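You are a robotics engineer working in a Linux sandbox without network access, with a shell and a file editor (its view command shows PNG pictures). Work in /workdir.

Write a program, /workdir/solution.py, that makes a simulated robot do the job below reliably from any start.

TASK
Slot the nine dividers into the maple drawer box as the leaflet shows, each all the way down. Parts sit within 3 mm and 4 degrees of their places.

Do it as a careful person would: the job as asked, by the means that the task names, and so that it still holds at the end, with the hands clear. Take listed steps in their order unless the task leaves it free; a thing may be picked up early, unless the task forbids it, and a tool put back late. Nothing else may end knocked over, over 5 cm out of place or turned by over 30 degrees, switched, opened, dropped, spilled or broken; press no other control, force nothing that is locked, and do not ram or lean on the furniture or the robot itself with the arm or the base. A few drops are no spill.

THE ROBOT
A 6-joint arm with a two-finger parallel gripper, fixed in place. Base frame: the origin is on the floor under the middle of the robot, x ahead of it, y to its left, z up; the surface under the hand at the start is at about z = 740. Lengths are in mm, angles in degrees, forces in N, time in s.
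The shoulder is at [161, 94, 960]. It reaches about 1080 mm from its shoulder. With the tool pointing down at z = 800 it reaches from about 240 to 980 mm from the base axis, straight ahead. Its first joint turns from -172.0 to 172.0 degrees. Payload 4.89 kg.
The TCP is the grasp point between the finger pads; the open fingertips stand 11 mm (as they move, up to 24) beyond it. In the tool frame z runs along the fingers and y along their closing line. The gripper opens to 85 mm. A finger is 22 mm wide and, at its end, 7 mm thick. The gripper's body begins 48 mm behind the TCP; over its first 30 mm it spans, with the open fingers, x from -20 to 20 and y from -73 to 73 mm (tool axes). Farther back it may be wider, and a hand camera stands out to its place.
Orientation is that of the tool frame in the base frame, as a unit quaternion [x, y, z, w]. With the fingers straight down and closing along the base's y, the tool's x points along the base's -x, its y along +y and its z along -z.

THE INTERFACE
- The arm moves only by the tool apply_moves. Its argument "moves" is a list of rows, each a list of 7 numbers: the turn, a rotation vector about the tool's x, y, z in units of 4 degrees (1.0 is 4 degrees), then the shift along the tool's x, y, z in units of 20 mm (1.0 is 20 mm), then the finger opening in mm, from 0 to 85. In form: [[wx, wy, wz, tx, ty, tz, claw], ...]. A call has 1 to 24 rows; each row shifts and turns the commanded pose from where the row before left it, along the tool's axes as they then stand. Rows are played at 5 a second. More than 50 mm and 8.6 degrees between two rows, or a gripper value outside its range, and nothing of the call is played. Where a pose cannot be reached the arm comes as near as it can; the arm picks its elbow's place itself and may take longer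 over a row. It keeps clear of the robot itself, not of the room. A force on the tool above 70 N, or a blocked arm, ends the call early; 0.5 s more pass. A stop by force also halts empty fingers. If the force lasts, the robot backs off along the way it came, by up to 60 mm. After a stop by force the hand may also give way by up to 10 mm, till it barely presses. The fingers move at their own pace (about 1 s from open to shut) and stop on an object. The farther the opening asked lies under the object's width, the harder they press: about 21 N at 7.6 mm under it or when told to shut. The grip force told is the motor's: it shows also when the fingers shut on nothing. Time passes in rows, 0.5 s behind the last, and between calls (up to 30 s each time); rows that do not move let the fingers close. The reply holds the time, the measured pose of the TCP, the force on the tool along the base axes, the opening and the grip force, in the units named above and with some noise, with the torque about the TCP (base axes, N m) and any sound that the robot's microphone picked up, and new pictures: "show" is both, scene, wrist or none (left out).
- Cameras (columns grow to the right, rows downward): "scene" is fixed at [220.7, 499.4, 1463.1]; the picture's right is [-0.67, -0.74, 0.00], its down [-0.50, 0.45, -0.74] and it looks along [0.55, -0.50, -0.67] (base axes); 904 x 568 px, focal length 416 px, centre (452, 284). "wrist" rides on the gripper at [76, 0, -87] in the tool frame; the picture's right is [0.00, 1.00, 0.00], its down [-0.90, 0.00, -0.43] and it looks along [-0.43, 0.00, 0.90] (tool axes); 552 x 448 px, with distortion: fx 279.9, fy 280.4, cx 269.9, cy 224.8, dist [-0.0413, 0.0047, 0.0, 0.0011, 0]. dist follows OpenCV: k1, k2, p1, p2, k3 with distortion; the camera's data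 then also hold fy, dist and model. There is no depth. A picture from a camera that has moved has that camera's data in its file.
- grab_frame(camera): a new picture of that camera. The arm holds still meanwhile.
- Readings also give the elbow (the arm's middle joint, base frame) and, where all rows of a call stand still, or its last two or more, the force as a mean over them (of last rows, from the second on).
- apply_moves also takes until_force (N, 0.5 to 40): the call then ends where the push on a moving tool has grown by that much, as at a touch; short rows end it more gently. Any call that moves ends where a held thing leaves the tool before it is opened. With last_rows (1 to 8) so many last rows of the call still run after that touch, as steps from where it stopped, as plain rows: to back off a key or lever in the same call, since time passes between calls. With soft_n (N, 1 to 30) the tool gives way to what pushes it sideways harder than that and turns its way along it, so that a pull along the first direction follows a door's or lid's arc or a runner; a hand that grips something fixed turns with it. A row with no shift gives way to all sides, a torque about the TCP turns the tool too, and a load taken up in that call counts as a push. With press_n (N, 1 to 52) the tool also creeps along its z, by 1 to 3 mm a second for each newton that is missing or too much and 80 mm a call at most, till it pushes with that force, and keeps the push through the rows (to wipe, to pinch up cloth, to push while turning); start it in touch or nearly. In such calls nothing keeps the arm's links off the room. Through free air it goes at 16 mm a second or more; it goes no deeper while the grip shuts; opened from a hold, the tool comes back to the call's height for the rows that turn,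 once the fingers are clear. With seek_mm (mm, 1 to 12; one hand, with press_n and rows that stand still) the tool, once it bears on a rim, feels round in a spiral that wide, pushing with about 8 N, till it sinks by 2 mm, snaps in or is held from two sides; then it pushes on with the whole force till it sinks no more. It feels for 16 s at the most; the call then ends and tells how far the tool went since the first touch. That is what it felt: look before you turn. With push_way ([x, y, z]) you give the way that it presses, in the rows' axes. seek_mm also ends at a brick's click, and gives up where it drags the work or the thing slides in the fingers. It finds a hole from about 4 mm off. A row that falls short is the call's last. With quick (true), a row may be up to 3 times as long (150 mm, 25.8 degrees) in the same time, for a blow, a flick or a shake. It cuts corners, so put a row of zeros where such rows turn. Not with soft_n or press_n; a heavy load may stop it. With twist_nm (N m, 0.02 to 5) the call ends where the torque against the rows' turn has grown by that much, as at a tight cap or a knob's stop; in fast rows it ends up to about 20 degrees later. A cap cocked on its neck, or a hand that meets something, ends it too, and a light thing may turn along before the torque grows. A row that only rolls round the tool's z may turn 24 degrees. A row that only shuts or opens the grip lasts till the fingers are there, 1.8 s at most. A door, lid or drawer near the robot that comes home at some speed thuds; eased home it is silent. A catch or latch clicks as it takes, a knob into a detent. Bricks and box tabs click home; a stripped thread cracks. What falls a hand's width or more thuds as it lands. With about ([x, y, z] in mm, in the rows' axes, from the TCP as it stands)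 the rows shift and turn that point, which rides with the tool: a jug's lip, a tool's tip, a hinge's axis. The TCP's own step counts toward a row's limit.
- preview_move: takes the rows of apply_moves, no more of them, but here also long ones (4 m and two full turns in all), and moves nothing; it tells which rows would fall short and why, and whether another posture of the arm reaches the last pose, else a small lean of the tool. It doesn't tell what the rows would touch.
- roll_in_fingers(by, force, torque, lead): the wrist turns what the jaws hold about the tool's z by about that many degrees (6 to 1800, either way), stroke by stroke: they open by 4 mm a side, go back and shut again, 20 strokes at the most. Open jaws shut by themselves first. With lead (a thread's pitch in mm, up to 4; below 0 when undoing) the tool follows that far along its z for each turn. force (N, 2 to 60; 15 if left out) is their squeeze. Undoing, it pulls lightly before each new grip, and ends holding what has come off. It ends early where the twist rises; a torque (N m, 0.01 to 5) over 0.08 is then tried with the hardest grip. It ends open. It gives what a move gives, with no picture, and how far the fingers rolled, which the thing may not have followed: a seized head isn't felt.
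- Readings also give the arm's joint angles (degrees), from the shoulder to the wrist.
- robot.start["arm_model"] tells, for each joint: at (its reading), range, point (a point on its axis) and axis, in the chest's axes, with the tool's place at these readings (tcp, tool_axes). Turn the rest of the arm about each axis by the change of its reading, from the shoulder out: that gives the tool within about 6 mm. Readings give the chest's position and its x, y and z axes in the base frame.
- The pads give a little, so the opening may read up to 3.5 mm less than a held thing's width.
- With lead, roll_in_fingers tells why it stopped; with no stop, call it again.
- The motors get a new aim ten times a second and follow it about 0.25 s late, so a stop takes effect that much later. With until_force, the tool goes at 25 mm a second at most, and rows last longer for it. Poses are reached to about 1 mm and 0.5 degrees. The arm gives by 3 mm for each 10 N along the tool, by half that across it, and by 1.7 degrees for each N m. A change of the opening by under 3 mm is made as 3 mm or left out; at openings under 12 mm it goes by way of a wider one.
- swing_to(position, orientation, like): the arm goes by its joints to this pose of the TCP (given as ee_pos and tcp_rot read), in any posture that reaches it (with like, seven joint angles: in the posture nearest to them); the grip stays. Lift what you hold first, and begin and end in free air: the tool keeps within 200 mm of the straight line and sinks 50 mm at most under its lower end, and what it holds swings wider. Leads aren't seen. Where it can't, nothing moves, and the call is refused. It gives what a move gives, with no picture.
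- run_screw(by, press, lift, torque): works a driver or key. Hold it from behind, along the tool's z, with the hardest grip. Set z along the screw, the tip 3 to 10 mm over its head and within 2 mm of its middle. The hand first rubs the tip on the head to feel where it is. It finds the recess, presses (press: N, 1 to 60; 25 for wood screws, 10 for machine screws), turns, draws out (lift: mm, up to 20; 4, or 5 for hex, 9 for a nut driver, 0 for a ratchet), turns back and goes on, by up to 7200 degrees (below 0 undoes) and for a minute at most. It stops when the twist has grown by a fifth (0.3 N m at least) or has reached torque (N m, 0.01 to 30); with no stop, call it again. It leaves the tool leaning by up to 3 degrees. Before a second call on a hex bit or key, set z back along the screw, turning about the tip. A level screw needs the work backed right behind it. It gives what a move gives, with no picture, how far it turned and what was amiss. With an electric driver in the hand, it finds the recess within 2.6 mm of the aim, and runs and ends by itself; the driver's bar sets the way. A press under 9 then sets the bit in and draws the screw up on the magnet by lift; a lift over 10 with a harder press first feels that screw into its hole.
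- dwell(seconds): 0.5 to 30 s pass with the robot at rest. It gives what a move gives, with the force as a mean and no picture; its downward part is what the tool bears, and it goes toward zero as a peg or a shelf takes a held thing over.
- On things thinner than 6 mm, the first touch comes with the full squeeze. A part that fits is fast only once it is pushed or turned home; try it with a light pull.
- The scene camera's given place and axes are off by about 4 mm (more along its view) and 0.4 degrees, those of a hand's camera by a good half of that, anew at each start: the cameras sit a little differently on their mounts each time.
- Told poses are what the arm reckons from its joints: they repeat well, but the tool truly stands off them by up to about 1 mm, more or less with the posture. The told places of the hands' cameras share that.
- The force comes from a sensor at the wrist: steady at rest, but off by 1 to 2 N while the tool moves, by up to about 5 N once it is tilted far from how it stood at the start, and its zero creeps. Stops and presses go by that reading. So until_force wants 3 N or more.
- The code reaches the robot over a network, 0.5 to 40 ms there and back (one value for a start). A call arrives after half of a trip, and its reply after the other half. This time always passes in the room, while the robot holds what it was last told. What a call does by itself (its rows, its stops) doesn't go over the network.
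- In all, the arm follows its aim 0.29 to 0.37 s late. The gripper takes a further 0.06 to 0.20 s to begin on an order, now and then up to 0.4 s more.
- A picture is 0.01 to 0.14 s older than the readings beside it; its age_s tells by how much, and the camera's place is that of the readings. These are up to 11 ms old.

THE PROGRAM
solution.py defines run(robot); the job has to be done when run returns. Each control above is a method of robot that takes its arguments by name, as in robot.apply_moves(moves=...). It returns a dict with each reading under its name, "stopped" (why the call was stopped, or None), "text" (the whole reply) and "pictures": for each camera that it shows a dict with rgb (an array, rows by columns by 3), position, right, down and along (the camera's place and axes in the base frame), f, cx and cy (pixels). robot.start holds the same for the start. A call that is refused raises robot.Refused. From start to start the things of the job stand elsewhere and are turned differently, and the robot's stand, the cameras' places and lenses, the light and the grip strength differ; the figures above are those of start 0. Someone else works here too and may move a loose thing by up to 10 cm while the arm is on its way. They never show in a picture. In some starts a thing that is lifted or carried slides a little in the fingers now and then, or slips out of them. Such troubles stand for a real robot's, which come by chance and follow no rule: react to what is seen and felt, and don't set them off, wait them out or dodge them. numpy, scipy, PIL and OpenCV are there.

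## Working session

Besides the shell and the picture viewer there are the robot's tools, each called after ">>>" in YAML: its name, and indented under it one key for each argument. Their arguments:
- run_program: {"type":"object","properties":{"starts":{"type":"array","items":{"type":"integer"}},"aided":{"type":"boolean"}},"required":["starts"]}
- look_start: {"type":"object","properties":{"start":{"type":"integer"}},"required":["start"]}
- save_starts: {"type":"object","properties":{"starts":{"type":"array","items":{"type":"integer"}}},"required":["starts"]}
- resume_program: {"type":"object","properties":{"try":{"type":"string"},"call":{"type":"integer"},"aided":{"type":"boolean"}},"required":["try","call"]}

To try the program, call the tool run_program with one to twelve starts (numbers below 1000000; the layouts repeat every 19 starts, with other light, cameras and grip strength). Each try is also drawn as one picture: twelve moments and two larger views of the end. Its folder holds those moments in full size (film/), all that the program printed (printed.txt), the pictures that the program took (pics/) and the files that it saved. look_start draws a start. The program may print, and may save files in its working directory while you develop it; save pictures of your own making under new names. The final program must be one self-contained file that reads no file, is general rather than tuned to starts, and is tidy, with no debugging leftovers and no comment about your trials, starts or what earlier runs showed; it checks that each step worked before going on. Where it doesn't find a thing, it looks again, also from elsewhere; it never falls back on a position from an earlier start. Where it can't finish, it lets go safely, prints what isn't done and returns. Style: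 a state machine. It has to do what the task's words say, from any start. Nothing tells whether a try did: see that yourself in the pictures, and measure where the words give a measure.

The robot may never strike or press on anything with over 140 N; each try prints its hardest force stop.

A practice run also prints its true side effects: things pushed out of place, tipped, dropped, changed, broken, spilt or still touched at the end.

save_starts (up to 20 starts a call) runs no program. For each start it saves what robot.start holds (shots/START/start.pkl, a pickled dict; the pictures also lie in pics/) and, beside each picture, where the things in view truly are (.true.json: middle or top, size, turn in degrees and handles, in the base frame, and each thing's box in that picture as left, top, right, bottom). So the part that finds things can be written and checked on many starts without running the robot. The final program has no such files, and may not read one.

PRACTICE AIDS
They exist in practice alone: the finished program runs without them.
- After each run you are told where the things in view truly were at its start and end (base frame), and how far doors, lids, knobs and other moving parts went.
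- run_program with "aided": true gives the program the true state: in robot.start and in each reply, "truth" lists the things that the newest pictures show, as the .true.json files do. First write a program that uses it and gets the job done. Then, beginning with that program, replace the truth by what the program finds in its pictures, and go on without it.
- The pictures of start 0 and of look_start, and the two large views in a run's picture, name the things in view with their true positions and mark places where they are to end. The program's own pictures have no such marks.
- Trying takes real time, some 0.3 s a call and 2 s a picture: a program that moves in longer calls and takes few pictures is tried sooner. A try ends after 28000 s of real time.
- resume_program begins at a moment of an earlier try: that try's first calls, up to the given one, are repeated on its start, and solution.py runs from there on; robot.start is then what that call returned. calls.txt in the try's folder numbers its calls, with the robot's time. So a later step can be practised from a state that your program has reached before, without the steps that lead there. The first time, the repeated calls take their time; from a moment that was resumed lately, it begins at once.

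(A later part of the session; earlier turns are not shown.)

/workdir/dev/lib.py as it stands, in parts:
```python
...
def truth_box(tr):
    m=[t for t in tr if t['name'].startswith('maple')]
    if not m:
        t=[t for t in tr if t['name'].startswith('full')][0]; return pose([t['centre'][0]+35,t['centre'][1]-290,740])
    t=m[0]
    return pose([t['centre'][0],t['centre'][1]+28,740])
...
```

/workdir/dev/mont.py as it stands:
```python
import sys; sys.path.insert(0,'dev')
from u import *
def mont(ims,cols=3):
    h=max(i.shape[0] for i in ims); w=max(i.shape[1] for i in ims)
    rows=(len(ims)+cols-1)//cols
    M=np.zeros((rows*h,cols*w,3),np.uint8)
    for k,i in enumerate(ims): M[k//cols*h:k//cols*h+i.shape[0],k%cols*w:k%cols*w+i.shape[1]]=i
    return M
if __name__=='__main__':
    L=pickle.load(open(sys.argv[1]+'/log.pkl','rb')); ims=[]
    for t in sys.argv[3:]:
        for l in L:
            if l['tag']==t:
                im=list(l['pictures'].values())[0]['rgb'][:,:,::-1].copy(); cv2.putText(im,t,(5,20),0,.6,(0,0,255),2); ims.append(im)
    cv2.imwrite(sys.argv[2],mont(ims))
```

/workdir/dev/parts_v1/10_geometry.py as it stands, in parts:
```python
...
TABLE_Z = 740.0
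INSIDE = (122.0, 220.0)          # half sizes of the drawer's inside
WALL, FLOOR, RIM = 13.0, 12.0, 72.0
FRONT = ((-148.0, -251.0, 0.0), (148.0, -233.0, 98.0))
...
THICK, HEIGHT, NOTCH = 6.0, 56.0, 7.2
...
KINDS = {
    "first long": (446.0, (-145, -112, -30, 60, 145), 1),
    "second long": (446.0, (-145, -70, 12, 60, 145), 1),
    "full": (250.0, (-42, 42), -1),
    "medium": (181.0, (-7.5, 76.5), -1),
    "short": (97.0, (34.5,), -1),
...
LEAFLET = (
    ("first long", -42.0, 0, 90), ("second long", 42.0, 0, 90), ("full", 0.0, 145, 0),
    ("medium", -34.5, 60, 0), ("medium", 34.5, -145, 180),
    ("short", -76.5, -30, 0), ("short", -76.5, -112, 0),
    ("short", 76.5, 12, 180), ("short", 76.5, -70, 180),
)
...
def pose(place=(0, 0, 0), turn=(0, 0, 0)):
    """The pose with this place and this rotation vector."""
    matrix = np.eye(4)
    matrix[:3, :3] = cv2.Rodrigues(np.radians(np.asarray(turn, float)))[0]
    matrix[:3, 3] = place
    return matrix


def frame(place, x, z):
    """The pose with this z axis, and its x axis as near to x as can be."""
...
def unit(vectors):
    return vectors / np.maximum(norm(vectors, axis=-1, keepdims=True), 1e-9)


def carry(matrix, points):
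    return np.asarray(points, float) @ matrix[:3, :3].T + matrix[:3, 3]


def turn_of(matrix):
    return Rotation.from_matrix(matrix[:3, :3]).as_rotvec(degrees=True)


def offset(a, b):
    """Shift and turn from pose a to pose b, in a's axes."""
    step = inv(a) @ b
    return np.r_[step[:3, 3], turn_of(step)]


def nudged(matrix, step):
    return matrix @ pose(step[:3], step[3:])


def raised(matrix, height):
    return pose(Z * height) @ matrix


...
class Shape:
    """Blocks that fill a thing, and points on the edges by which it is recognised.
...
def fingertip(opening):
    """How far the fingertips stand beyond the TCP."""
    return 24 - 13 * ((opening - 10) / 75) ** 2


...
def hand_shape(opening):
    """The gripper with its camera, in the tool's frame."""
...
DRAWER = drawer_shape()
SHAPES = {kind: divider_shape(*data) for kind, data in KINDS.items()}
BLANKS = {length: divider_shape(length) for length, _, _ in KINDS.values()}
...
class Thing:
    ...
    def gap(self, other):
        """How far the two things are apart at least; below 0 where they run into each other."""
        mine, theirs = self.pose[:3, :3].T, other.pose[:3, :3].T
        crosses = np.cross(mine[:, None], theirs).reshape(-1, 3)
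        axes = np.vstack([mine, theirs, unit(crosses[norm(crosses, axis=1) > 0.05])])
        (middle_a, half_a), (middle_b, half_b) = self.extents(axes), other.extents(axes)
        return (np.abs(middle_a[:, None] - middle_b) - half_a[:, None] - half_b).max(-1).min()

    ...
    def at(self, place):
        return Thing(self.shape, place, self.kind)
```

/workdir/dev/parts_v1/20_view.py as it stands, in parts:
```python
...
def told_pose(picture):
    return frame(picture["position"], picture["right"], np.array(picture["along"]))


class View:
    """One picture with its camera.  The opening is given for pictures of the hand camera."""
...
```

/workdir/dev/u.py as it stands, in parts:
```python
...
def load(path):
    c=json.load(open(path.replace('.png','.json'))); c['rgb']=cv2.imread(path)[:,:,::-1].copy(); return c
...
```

```bash
cd /workdir && cat > dev/parts/50_arm.py <<'EOF'
# ----------------------------------------------------------------------------------- moving

def wrapped(angle):
    return (angle + 180) % 360 - 180


def twist_of(start, end):
    """The shortest turn about the upright between two poses."""
    quaternion = Rotation.from_matrix((end @ inv(start))[:3, :3]).as_quat()
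    return wrapped(np.degrees(2 * np.arctan2(quaternion[2], quaternion[3])))


def route(start, end, shares, twist, bend=0):
    """Poses at these shares of a way that turns by the twist and bends towards the robot."""
    lean = turn_of(pose(turn=-Z * twist) @ end @ inv(start))
    inward = -unit((start + end)[:3, 3] * (1, 1, 0))
    way = []
    for share in shares:
        step = pose(turn=Z * twist * share) @ pose(turn=lean * share) @ start
        step[:3, 3] = (start + (end - start) * share)[:3, 3] + inward * bend * np.sin(np.pi * share)
        way.append(step)
    return way


class Kinematics:
    """The arm's joints, from the model that the robot gives at its start."""

    STRETCH = 0.032      # reach left, in mm for each square degree that the elbow is bent
    WRIST_HEIGHT = 170   # the wrist joints stay this far over the table

    def __init__(self, start):
        model = start["arm_model"]
        chest = pose(start["chest position"])
        chest[:3, :3] = np.transpose(start["chest axes"])
        used = norm(model["axis"], axis=1) > 0.5
        self.at, self.limits = np.array(model["at"])[used], np.array(model["range"])[used]
        self.points = carry(chest, model["point"])[used]
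        self.axes = unit(np.array(model["axis"])[used] @ chest[:3, :3].T)
        x, _, z = np.array(model["tool_axes"])
        self.tool = chest @ frame(model["tcp"], x, z)

    def forward(self, angles):
        """The tool's pose, the joints' places, and how the tool moves with each joint."""
        moved, points, axes = np.eye(4), [], []
        for point, axis, angle in zip(self.points, self.axes, angles - self.at):
            points.append(carry(moved, point))
            axes.append(moved[:3, :3] @ axis)
            joint = pose(turn=axis * angle)
            joint[:3, 3] = point - joint[:3, :3] @ point
            moved = moved @ joint
        tool, points = moved @ self.tool, np.array(points)
        return tool, points, np.hstack([np.radians(np.cross(axes, tool[:3, 3] - points)), axes]).T

    def solve(self, target):
        """The joint angles that come nearest to the pose, and the room that they leave.

        That room, in degrees or mm, is the least of what is left to a joint's end, to a
        straight elbow or wrist, and from the wrist down to the things on the table.
        """
        bearings = [np.arctan2(*(p[:3, 3] - self.points[0])[1::-1]) for p in (self.tool, target)]
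        swing = np.degrees(bearings[1] - bearings[0])
        angles = self.at + (swing, 0, 0, 0, 0, swing - twist_of(self.tool, target))
        for _ in range(16):
            angles[2], angles[5] = max(angles[2], 4), wrapped(angles[5])
            tool, points, rates = self.forward(angles)
            miss = np.r_[target[:3, 3] - tool[:3, 3], turn_of(target @ inv(tool))]
            if np.abs(miss).max() < 0.3:
                return angles, min(*(angles - self.limits[:, 0]), *(self.limits[:, 1] - angles),
                                   self.STRETCH * angles[2] ** 2, 72 - abs(angles[4] - self.at[4]),
                                   points[3:, 2].min() - TABLE_Z - self.WRIST_HEIGHT)
            step = np.linalg.solve(rates.T @ rates + 1e-4 * np.eye(6), rates.T @ miss)
            angles = angles + step * min(1, 30 / np.abs(step).max())
        return angles, -np.inf


class Arm:
    """The robot, moved by poses.  Rows count from the commanded pose, which is kept as aim."""

    def __init__(self, robot):
        self.robot = robot
        self.kinematics = Kinematics(robot.start)
        self.opening = robot.start["grip_width"]
        self.mount = np.zeros(6)
        self.camera_readings = []
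        self.note(robot.start)
        self.aim = self.pose

    def note(self, reply):
        self.reply = reply
        turn = Rotation.from_quat(reply["tcp_rot"]).as_rotvec(degrees=True)
        self.pose = pose(reply["ee_pos"], turn)
        self.width = reply["grip_width"]
        self.force = np.array(reply.get("mean force", reply["ft_force"])) #dev
        self.halted = bool(reply.get("stopped")) or "out of reach" in reply.get("text", "")
        picture = reply.get("pictures", {}).get("wrist")
        if picture:
            self.camera_readings.append(offset(self.pose, told_pose(picture)))

    @property
    def camera(self):
        """The hand camera's pose on the tool."""
        return nudged(nudged(np.eye(4), np.mean(self.camera_readings, 0)), self.mount)

    def room(self, target):
        return self.kinematics.solve(target)[1]

    def courses(self, start, end):
        """Twists and bends of the ways from start to end that the joints can follow."""
        change = self.kinematics.solve(end)[0] - self.kinematics.solve(start)[0]
        twist = twist_of(start, end)
        twist += 360 * round((change[0] - change[5] - twist) / 360)
        for bend in (0, 60, 130):
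            way = route(start, end, np.linspace(0.05, 0.95, 10), twist, bend)
            if all(self.room(tool) > 1 for tool in way):
                yield twist, bend

    def play(self, way, look=False, **guard):
        """Go through these poses, one a row; tells whether the arm got to the last."""
        for first in range(0, len(way), 24):
            poses = [self.aim, *way[first:first + 24]]
            steps = [offset(a, b) for a, b in zip(poses, poses[1:])]
            if look and first + 24 >= len(way):
                guard["show"] = "wrist"
            rows = [[*step[3:] / 4, *step[:3] / 20, self.opening] for step in steps]
            self.note(self.robot.apply_moves(moves=np.array(rows).tolist(), **guard))
            if self.halted:
                self.aim = self.pose
                return False
            self.aim = nudged(poses[-1], 0.2 * np.clip(offset(poses[-1], self.pose), -2, 2))
        return True

    def go(self, target, course=None, pace=44.0, look=False, **guard):
        """Move to the pose, by at most pace mm a row; tells whether the arm got there."""
        course = course or (twist_of(self.aim, target), 0)
        sketch = route(self.aim, target, np.linspace(0, 1, 17), *course)
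        steps = np.array([offset(a, b) for a, b in zip(sketch, sketch[1:])])
        shift, turn = norm(steps.reshape(16, 2, 3), axis=2).max(0)
        rows = 16 * max(shift / pace, turn / 7.5)
        ease = 0 if guard else 0.4
        shares = np.linspace(0, 1, int(rows * (1 + ease)) + 2)
        shares -= ease * np.sin(2 * np.pi * shares) / (2 * np.pi)
        return self.play(route(self.aim, target, [*shares[1:], 1, 1], *course), look, **guard)

    def travel(self, target, opening):
        """Go far with the empty hand and take a picture; tells whether the arm got there."""
        self.opening = opening
        course = next(self.courses(self.aim, target), None)
        return course is not None and self.go(target, course, look=True)

    def rest(self, opening=None, rows=3, look=False):
        """Stand still, while the fingers go to the opening."""
        self.opening = self.opening if opening is None else opening
        return self.play([self.aim] * rows, look)

    def view(self):
        """What the hand camera shows now."""
        if self.halted or "wrist" not in self.reply.get("pictures", {}):
            self.rest(rows=2, look=True)
        view = View(self.reply["pictures"]["wrist"], self.width)
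        view.pose = nudged(view.told, self.mount)
        return view

    def viewpoint(self, eye, target, side, keep_out):
        """A tool pose that shows the target from as near to the eye as the hand can get."""
        home = self.kinematics.points[0] * (1, 1, 0) + Z * eye[2] + unit(eye * (1, 1, 0)) * 520
        for share in np.linspace(0, 1, 16):
            place = eye + (home - eye) * share
            tool = frame(place, side, unit(target - place) + 0.1 * side)
            tool = tool @ pose(-self.camera[:3, 3])
            if self.room(tool) > 5 and Thing(hand_shape(0), tool).gap(keep_out) > 0:
                return tool
        return None


EOF
cat > dev/parts/60_plan.py <<'EOF'
# --------------------------------------------------------------------------------- planning

SLIT = 16.0          # opening with which the fingers pass over a divider's faces
APPROACH = 42.0      # the hand comes to a grip from this far back along its fingers
SCOOP = 32.0         # slope of the fingers that scoop a divider off a ledge
OVERHANG = 23.0      # by so much a divider's top edge juts out when it is laid on the white front
LEVELS = (RIM + 22, FRONT[1][2] + 20, FRONT[1][2] + 50)     # carrying heights over the table
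TABLE = Thing(Shape([((0, -2000, -50), (2000, 2000, 0))]), pose(Z * TABLE_Z))
RACKS = TABLE.at(pose(Z * (TABLE_Z + 18)))                  # the height that the racks may fill
ROBOT = Thing(Shape([((-200, -200, 0), (230, 200, 400))]), TABLE.pose)
BACKSTAGE = Shape([((INSIDE[0] + 75, -450, 0), (700, 450, 300))])    # where the leaflet stands


class Purpose(enum.Enum):
    SEAT = enum.auto()       # into its grooves
    STAND = enum.auto()      # upright, to be taken again
    LAY = enum.auto()        # flat on the white front, where fingers get under it
    DISCARD = enum.auto()    # down, to be looked for anew


@dataclass(eq=False)
class Grip:
    """The tool's pose on a held divider, and how the fingers get there."""
    cost: float
    pose: np.ndarray
    opening: float = SLIT
    span: float = THICK
    lift: float = 0.0            # a scooping hand rises by so much before it shuts
    entry: np.ndarray = None     # the tool's pose on the divider before that


@dataclass(eq=False)
class Transfer:
    """How a divider gets to a goal.  Its hold is the tool's pose on it, as last seen."""
    purpose: Purpose
    divider: Thing
    grip: Grip
    goal: np.ndarray
    level: float = LEVELS[0]

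    def __post_init__(self):
        self.hold = self.grip.pose

    @property
    def pick(self):
        return self.divider.pose @ (self.grip.entry if self.grip.lift else self.grip.pose)

    def over(self, tool):
        """The tool's pose raised till the hand and the divider are at the carrying height."""
        parts = self.divider.at(tool @ inv(self.hold)), Thing(hand_shape(self.grip.opening), tool)
        return raised(tool, TABLE_Z + self.level - min(part.lowest for part in parts))


def backstage(drawer):
    return Thing(BACKSTAGE, frame(drawer[:3, 3], X, Z))


def seats(drawer, step):
    """The poses in which a divider fills the place that this step of the leaflet gives it."""
    kind, x, y, turn = LEAFLET[step]
    turns = (turn, turn + 180) if kind == "full" else (turn,)
    return [drawer.pose @ pose((x, y, FLOOR + HEIGHT / 2), Z * angle) for angle in turns]


def ledges(drawer, divider):
    """Poses on the white front for a flat divider, with its top edge jutting out."""
    (_, outer, _), (_, inner, top) = FRONT
    up = Z * np.sign(divider.pose[2, 1])
    return [drawer.pose @ frame((x, face + way * (OVERHANG - HEIGHT / 2), top + THICK / 2),
                                np.cross(up, way * Y), way * Y)
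            for x in (-50, -110, 20) for way, face in ((-1, outer), (1, inner))]


def is_upright(divider):
    return divider.pose[2, 2] > np.cos(np.radians(10))


def is_clear(thing, obstacles, margin):
    return all(thing.gap(obstacle) > margin for obstacle in obstacles)


def places_along(kind, pitch):
    reach = min(KINDS[kind][0] / 2 - 18, 90) // pitch * pitch
    return np.arange(-reach, reach + 1, pitch)


def sight(kind, tool, eye):
    """How badly the hand camera sees a divider that the tool holds: below 1 is good.

    An end's face or a notch's root has to show from the eye, the camera's place on the tool,
    since that tells how the divider sits in the fingers.
    """
    length, notches, opens = KINDS[kind]
    marks, slant, leeway = (notches, 10, 3.5) if opens > 0 else ((-length / 2, length / 2), 20, 9)
    marks = np.array([(x, 0, HEIGHT / 2) for x in marks])
    rays = carry(tool, eye) - marks
    slants = np.degrees(np.arctan2(np.sign(tool[0, 0]) * rays[:, 0], rays[:, 2]))
    shown = np.abs(carry(inv(tool), marks)[:, 0] - 60) < 32
    return np.abs(slants[shown] - slant).min(initial=90) / leeway


@functools.cache
def face_grips(kind, pitch, edge=1):
    """Grips on a divider's faces that come over its top edge, or with edge -1 over its bottom."""
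    _, notches, opens = KINDS[kind]
    leans = (0, -7, 7, -14, 14, -21, 21, -30, 30, -45, 45)
    return [Grip(abs(x) / 30 + abs(lean) / 3 + (10 - bite) / 2,
                 pose((x, 0, edge * (HEIGHT / 2 - bite)), Y * lean)
                 @ frame((0, 0, 0), side * X, -edge * Z))
            for x in places_along(kind, pitch)
            if opens != edge or all(abs(x - notch) > 16 for notch in notches)
            for side, lean, bite in itertools.product((1, -1), leans, (10, 5, 0))]


def edge_grips(divider):
    """Grips across the width of a divider that lies flat, with the very tips of the fingers."""
    up = Y * np.sign(divider.pose[2, 1])
    tip = pose(-Z * fingertip(HEIGHT))
    return [Grip(abs(x) / 15 + abs(lean) / 2 + (HEIGHT + 10 - opening) / 2,
                 pose(X * x - up * (THICK / 2 - 0.5 - abs(lean) / 8), Z * lean)
                 @ frame((0, 0, 0), side * X, -up) @ tip, opening, HEIGHT)
            for x in places_along(divider.kind, 10)
            for side, lean, opening in itertools.product((1, -1), (0, -8, 8, -16, 16),
                                                         (HEIGHT + 10, HEIGHT + 6))]


def scoop_grips(divider):
    """Grips whose lower finger slopes in under the top edge of a divider that lies flat."""
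    up, opening, depth = Y * np.sign(divider.pose[2, 1]), 30.0, OVERHANG + 1
    slope = np.radians(SCOOP)
    normal, ahead = up * np.cos(slope) - Z * np.sin(slope), -Z * np.cos(slope) - up * np.sin(slope)
    support = OVERHANG + FRONT[1][1] - FRONT[0][1]
    lift = (support * np.sin(slope) + 3.5 - (opening - THICK) / 2) / np.cos(slope)
    grips = []
    for x, side in itertools.product(places_along(divider.kind, 10), (1, -1)):
        edge = X * x + Z * HEIGHT / 2
        place = edge - up * THICK / 2 + normal * (opening / 2 - 2.5)
        entry = frame(place + ahead * (depth - fingertip(opening)), side * X, ahead)
        held = frame(edge - Z * (depth - fingertip(THICK)), side * X, -Z)
        grips.append(Grip(abs(x) / 15, held, opening, THICK, lift, entry))
    return grips


class Planner:
    """Chooses grips and ways for one divider that the arm reaches and that touch nothing."""

    def __init__(self, arm, drawer, others, stands, mishaps):
        self.arm, self.drawer, self.others = arm, drawer, others
        self.stands, self.mishaps = stands, mishaps
        self.keep_out = [backstage(drawer.pose), ROBOT]

    def has_room(self, tool, grip):
        hand = Thing(hand_shape(grip.opening), tool)
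        ground = (TABLE, -2) if grip.span == HEIGHT else (RACKS, 0)
        return (hand.gap(ground[0]) > ground[1]
                and is_clear(hand, [self.drawer, *self.others, *self.keep_out], 1.5))

    def is_open(self, transfer, tool):
        """Whether the hand can come to this pose, and the divider be lifted from there."""
        back = [tool @ pose(-Z * APPROACH * share) for share in (0, 0.5, 1)]
        lifted = [raised(tool, height) for height in (8, 28, 50, 75)]
        return (all(self.has_room(hand, transfer.grip) for hand in back + lifted[1:])
                and all(is_clear(transfer.divider.at(hand @ inv(transfer.hold)), self.others, -2.5)
                        for hand in lifted[1 if transfer.grip.lift else 0:]))

    def course(self, transfer, start, end):
        """A twist and bend with which the divider is carried between these poses, or None."""
        obstacles = [self.drawer, *self.others, *self.keep_out]
        for course in self.arm.courses(start, end):
            if all(is_clear(transfer.divider.at(tool @ inv(transfer.hold)), obstacles, 14)
                   and self.has_room(tool, transfer.grip)
                   for tool in route(start, end, np.linspace(0, 1, 16), *course)):
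                return course
        return None

    def best(self, purpose, divider, grips, goals):
        """The cheapest transfer with one of the grips to one of the goals, or None."""
        options = []
        for (rank, goal), grip in itertools.product(enumerate(goals), grips):
            transfer = Transfer(purpose, divider, grip, goal)
            pick, place = transfer.pick, goal @ grip.pose
            if max(pick[2, 2], place[2, 2]) < -0.45:
                mishaps = sum(norm(pick[:3, 3] - spot) < 20 for spot in self.mishaps)
                cost = grip.cost + rank / 4 + 6 * mishaps + place[0, 0] + pick[0, 0] / 2
                options.append((cost, transfer, pick, place))
        least, chosen = np.inf, None
        for cost, transfer, *ends in sorted(options, key=lambda option: option[0])[:600]:
            if cost >= least:
                break
            if not all(self.is_open(transfer, tool) for tool in ends):
                continue
            for transfer.level in LEVELS:
                start, end = map(transfer.over, ends)
                room = min(self.arm.room(tool) for tool in (start, end, *ends))
                total = cost + max(0, 20 - room) / 3
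                if room < 6 or total >= least:
                    break
                if self.course(transfer, start, end):
                    least, chosen = total, transfer
                    break
        return chosen

    def seating(self, divider, step):
        """The transfer of an upright divider into its grooves, with the grip in plain view."""
        eye, grips = self.arm.camera[:3, 3], []
        for grip in face_grips(divider.kind, 3):
            blur = sight(divider.kind, grip.pose, eye)
            if blur < 1.6:
                grips.append(Grip(grip.cost + 3 * blur * max(blur, 1), grip.pose))
        return self.best(Purpose.SEAT, divider, grips, seats(self.drawer, step))

    def vacancies(self, divider):
        """Poses in which the divider can stand: where its like stood, or within a long's rack."""
        length, poses = KINDS[divider.kind][0], []
        for stand in sorted(self.stands, key=lambda stand: -KINDS[stand.kind][0]):
            if KINDS[stand.kind][0] in (length, max(BLANKS)):
                place = frame(stand.pose[:3, 3], stand.pose[:3, 0], Z)
                if KINDS[stand.kind][0] != length:
                    place[2, 3] = self.drawer.pose[2, 3] + HEIGHT / 2
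                if is_clear(divider.at(place), self.others, 12):
                    poses += [place, place @ pose(turn=Z * 180)]
        return poses[:6]

    def righting(self, divider, step):
        """The next transfer by which a divider comes to stand where it can be taken for seating."""
        vacancies = self.vacancies(divider)
        goals = [goal for goal in vacancies if self.seating(divider.at(goal), step)] or vacancies

        def scooping(flat):
            return self.best(Purpose.STAND, flat, scoop_grips(flat), goals)

        transfer = self.best(Purpose.STAND, divider, face_grips(divider.kind, 9), goals)
        if abs(divider.pose[2, 1]) > 0.7:
            transfer = transfer or scooping(divider) or self.best(
                Purpose.LAY, divider, edge_grips(divider),
                [ledge for ledge in ledges(self.drawer, divider) if scooping(divider.at(ledge))])
        tipped = [raised(goal, -6) @ pose(turn=X * angle) for goal in vacancies for angle in (145, 215)]
        return transfer or self.best(Purpose.DISCARD, divider, face_grips(divider.kind, 9, -1), tipped)


EOF
cat > dev/t11.py <<'EOF'
from lib import *
class R: pass
REL=[('first long',-173,0,90),('second long',-209,0,-90),('full',-35,290,0),('medium',-35,390,0),('medium',-35,340,0),('short',45,-410,0),('short',45,-355,0),('short',-105,-410,0),('short',-105,-355,0)]
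def world(k):
    r=R(); r.start=pickle.load(open(f'shots/{k}/start.pkl','rb')); arm=Arm(r)
    tr=json.load(open(glob.glob(f'shots/{k}/pics/*scene.true.json')[0])); tr=tr if isinstance(tr,list) else tr['things']
    B=truth_box(tr); dr=Thing(DRAWER,B)
    return arm,dr,[Thing(SHAPES[a],B@pose((x,y,33),Z*t),a) for a,x,y,t in REL]
def tell(P,T):
    if T is None: return 'NONE'
    a,b=T.over(T.pick),T.over(T.goal@T.hold); c=P.course(T,a,b); h=T.hold
    return f"{T.purpose.name[:3]}{h[0,3]:.0f}/{np.degrees(np.arcsin(h[0,2])):.0f}/b{28-h[2,3]:.0f}/{c[0]:.0f},{c[1]}/{T.level:.0f}/r{min(P.arm.room(a),P.arm.room(b)):.0f}"
if __name__=='__main__':
  for k in map(int,sys.argv[1:]) if len(sys.argv)>1 else range(19):
    arm,dr,loose=world(k); stands=list(loose); seated=[]; out=[]; t0=time.time()
    for step in range(9):
        d=loose.pop(0); P=Planner(arm,dr,loose+seated,stands,[]); T=P.seating(d,step)
        if T is None:
            T=P.righting(d,step); out.append(tell(P,T)+'>')
            if T: T=P.seating(d.at(T.goal),step)
        out.append(tell(P,T)); seated.append(d.at(seats(dr,step)[0]))
    print(k,dr.pose[:2,3],*out,round(time.time()-t0,1))
EOF
cat > dev/parts/70_job.py <<'EOF'
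EOF
python3 dev/t11.py
```

```text
0 [735. 110.] SEA-3/0/b10/0,0/118/r49 SEA-9/0/b10/180,0/118/r44 SEA-78/0/b10/0,0/94/r70 SEA-42/0/b10/0,0/94/r64 SEA42/0/b10/-180,0/94/r19 SEA0/0/b10/0,0/118/r62 SEA0/0/b10/0,0/118/r63 SEA0/0/b10/180,0/118/r35 SEA0/0/b10/180,0/118/r31 2.0
1 [835.  10.] SEA-3/0/b10/0,0/118/r63 SEA-9/0/b10/180,0/118/r51 SEA-78/0/b10/0,0/94/r72 SEA-42/0/b10/0,0/94/r57 SEA42/0/b10/-180,0/94/r10 SEA3/7/b10/0,0/118/r19 SEA-3/0/b10/0,0/118/r19 SEA0/0/b10/180,0/118/r36 SEA0/0/b10/180,0/118/r32 2.9
2 [785. 160.] SEA-3/0/b10/0,0/118/r58 SEA-9/0/b10/180,0/118/r53 SEA-78/0/b10/0,0/94/r68 SEA-42/0/b10/0,0/94/r42 SEA42/0/b10/-180,0/94/r21 SEA0/0/b10/0,0/118/r54 SEA0/0/b10/0,0/118/r58 SEA0/0/b10/180,0/118/r29 SEA0/0/b10/180,0/118/r24 1.3
3 [685. 160.] SEA-3/0/b10/0,0/118/r43 SEA-9/0/b10/180,0/118/r39 SEA-78/0/b10/0,0/94/r66 SEA-42/0/b10/0,0/94/r60 SEA42/0/b10/-180,0/94/r24 SEA0/0/b10/0,0/118/r57 SEA0/0/b10/0,0/118/r54 SEA0/0/b10/180,0/118/r34 SEA0/0/b10/180,0/118/r30 1.3
4 [835.  60.] SEA-3/0/b10/0,0/118/r64 SEA-9/0/b10/180,0/118/r51 SEA-78/0/b10/0,0/94/r71 SEA-42/0/b10/0,0/94/r49 SEA42/0/b10/-180,0/94/r13 SEA-6/0/b10/0,0/118/r20 SEA0/0/b10/0,0/118/r31 SEA0/0/b10/180,0/118/r33 SEA0/0/b10/180,0/118/r29 1.8
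5 [785. 110.] SEA-3/0/b10/0,0/118/r56 SEA-6/0/b10/180,0/118/r51 SEA-78/0/b10/0,0/94/r72 SEA-42/0/b10/0,0/94/r53 SEA42/0/b10/-180,0/94/r18 SEA0/0/b10/0,0/118/r48 SEA0/0/b10/0,0/118/r54 SEA0/0/b10/180,0/118/r32 SEA0/0/b10/180,0/118/r28 1.4
6 [785. 110.] SEA-3/0/b10/0,0/118/r56 SEA-9/0/b10/180,0/118/r51 SEA-78/0/b10/0,0/94/r72 SEA-42/0/b10/0,0/94/r53 SEA42/0/b10/-180,0/94/r18 SEA0/0/b10/0,0/118/r48 SEA0/0/b10/0,0/118/r54 SEA0/0/b10/180,0/118/r32 SEA0/0/b10/180,0/118/r28 1.4
7 [785. 110.] SEA-3/0/b10/0,0/118/r56 SEA-9/0/b10/180,0/118/r51 SEA-78/0/b10/0,0/94/r72 SEA-42/0/b10/0,0/94/r53 SEA42/0/b10/-180,0/94/r18 SEA0/0/b10/0,0/118/r48 SEA0/0/b10/0,0/118/r54 SEA0/0/b10/180,0/118/r32 SEA0/0/b10/180,0/118/r28 1.4
8 [885. 110.] SEA-3/0/b10/0,0/118/r59 SEA-9/0/b10/180,0/118/r30 SEA-78/0/b10/0,0/94/r53 SEA-30/7/b10/0,0/94/r28 SEA-45/-7/b10/-180,0/94/r6 SEA0/7/b10/0,0/118/r16 SEA12/7/b10/0,0/118/r21 SEA-9/-7/b10/180,0/118/r19 SEA-12/-7/b10/180,0/118/r23 9.8
9 [785. 160.] SEA-3/0/b10/0,0/118/r58 SEA-6/0/b10/180,0/118/r53 SEA-78/0/b10/0,0/94/r68 SEA-42/0/b10/0,0/94/r42 SEA42/0/b10/-180,0/94/r21 SEA0/0/b10/0,0/118/r54 SEA0/0/b10/0,0/118/r58 SEA0/0/b10/180,0/118/r29 SEA0/0/b10/180,0/118/r24 1.4
10 [685. 110.] SEA-3/0/b10/0,0/118/r41 SEA-9/0/b10/180,0/118/r37 SEA-78/0/b10/0,0/94/r62 SEA-42/0/b10/0,0/94/r57 SEA42/0/b10/-180,0/94/r21 SEA0/0/b10/0,0/118/r55 SEA0/0/b10/0,0/118/r54 SEA0/0/b10/180,0/118/r38 SEA0/0/b10/180,0/118/r34 1.3
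11 [685. 110.] SEA-3/0/b10/0,0/118/r41 SEA-9/0/b10/180,0/118/r37 SEA-78/0/b10/0,0/94/r62 SEA-42/0/b10/0,0/94/r57 SEA42/0/b10/-180,0/94/r21 SEA0/0/b10/0,0/118/r55 SEA0/0/b10/0,0/118/r54 SEA0/0/b10/180,0/118/r38 SEA0/0/b10/180,0/118/r34 1.3
12 [735. 160.] SEA-3/0/b10/0,0/118/r51 SEA-9/0/b10/180,0/118/r46 SEA-78/0/b10/0,0/94/r72 SEA-42/0/b10/0,0/94/r55 SEA42/0/b10/-180,0/94/r22 SEA0/0/b10/0,0/118/r65 SEA0/0/b10/0,0/118/r63 SEA0/0/b10/180,0/118/r31 SEA0/0/b10/180,0/118/r27 1.3
13 [685. 110.] SEA0/0/b10/0,0/118/r41 SEA-9/0/b10/180,0/118/r37 SEA-78/0/b10/0,0/94/r62 SEA-42/0/b10/0,0/94/r57 SEA42/0/b10/-180,0/94/r21 SEA0/0/b10/0,0/118/r55 SEA0/0/b10/0,0/118/r54 SEA0/0/b10/180,0/118/r38 SEA0/0/b10/180,0/118/r34 1.3
14 [735.  60.] SEA-3/0/b10/0,0/118/r47 SEA-9/0/b10/180,0/118/r42 SEA-78/0/b10/0,0/94/r67 SEA-42/0/b10/0,0/94/r63 SEA42/0/b10/-180,0/94/r16 SEA0/0/b10/0,0/118/r56 SEA0/0/b10/0,0/118/r62 SEA0/0/b10/180,0/118/r38 SEA0/0/b10/180,0/118/r34 1.5
15 [785.  60.] SEA-3/0/b10/0,0/118/r55 SEA-9/0/b10/180,0/118/r50 SEA-78/0/b10/0,0/94/r72 SEA-42/0/b10/0,0/94/r61 SEA42/0/b10/-180,0/94/r14 SEA0/0/b10/0,0/118/r42 SEA0/0/b10/0,0/118/r49 SEA0/0/b10/180,0/118/r35 SEA0/0/b10/180,0/118/r32 1.5
16 [685. 110.] SEA-3/0/b10/0,0/118/r41 SEA-9/0/b10/180,0/118/r37 SEA-78/0/b10/0,0/94/r62 SEA-42/0/b10/0,0/94/r57 SEA42/0/b10/-180,0/94/r21 SEA0/0/b10/0,0/118/r55 SEA0/0/b10/0,0/118/r54 SEA0/0/b10/180,0/118/r38 SEA0/0/b10/180,0/118/r34 1.3
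17 [885.  60.] SEA-3/0/b10/0,0/118/r60 SEA-6/0/b10/180,0/118/r32 SEA-78/0/b10/0,0/94/r60 SEA-42/0/b10/0,0/94/r33 SEA-39/0/b10/-180,0/94/r8 SEA12/14/b10/0,0/118/r15 SEA0/7/b10/0,0/118/r18 SEA-12/-7/b10/180,0/118/r22 SEA-12/-7/b10/180,0/118/r24 9.4
18 [885. 160.] SEA-3/0/b10/0,0/118/r57 SEA-9/0/b10/180,0/118/r26 SEA-78/0/b10/0,0/94/r45 SEA-30/14/b10/0,0/94/r23 STA-54/0/b10/-90,0/94/r22> SEA42/0/b10/-90,0/94/r53 SEA12/7/b10/0,0/118/r20 SEA-6/0/b10/0,0/118/r20 SEA0/-7/b10/180,0/118/r20 SEA-12/-7/b10/180,0/118/r20 22.4
```

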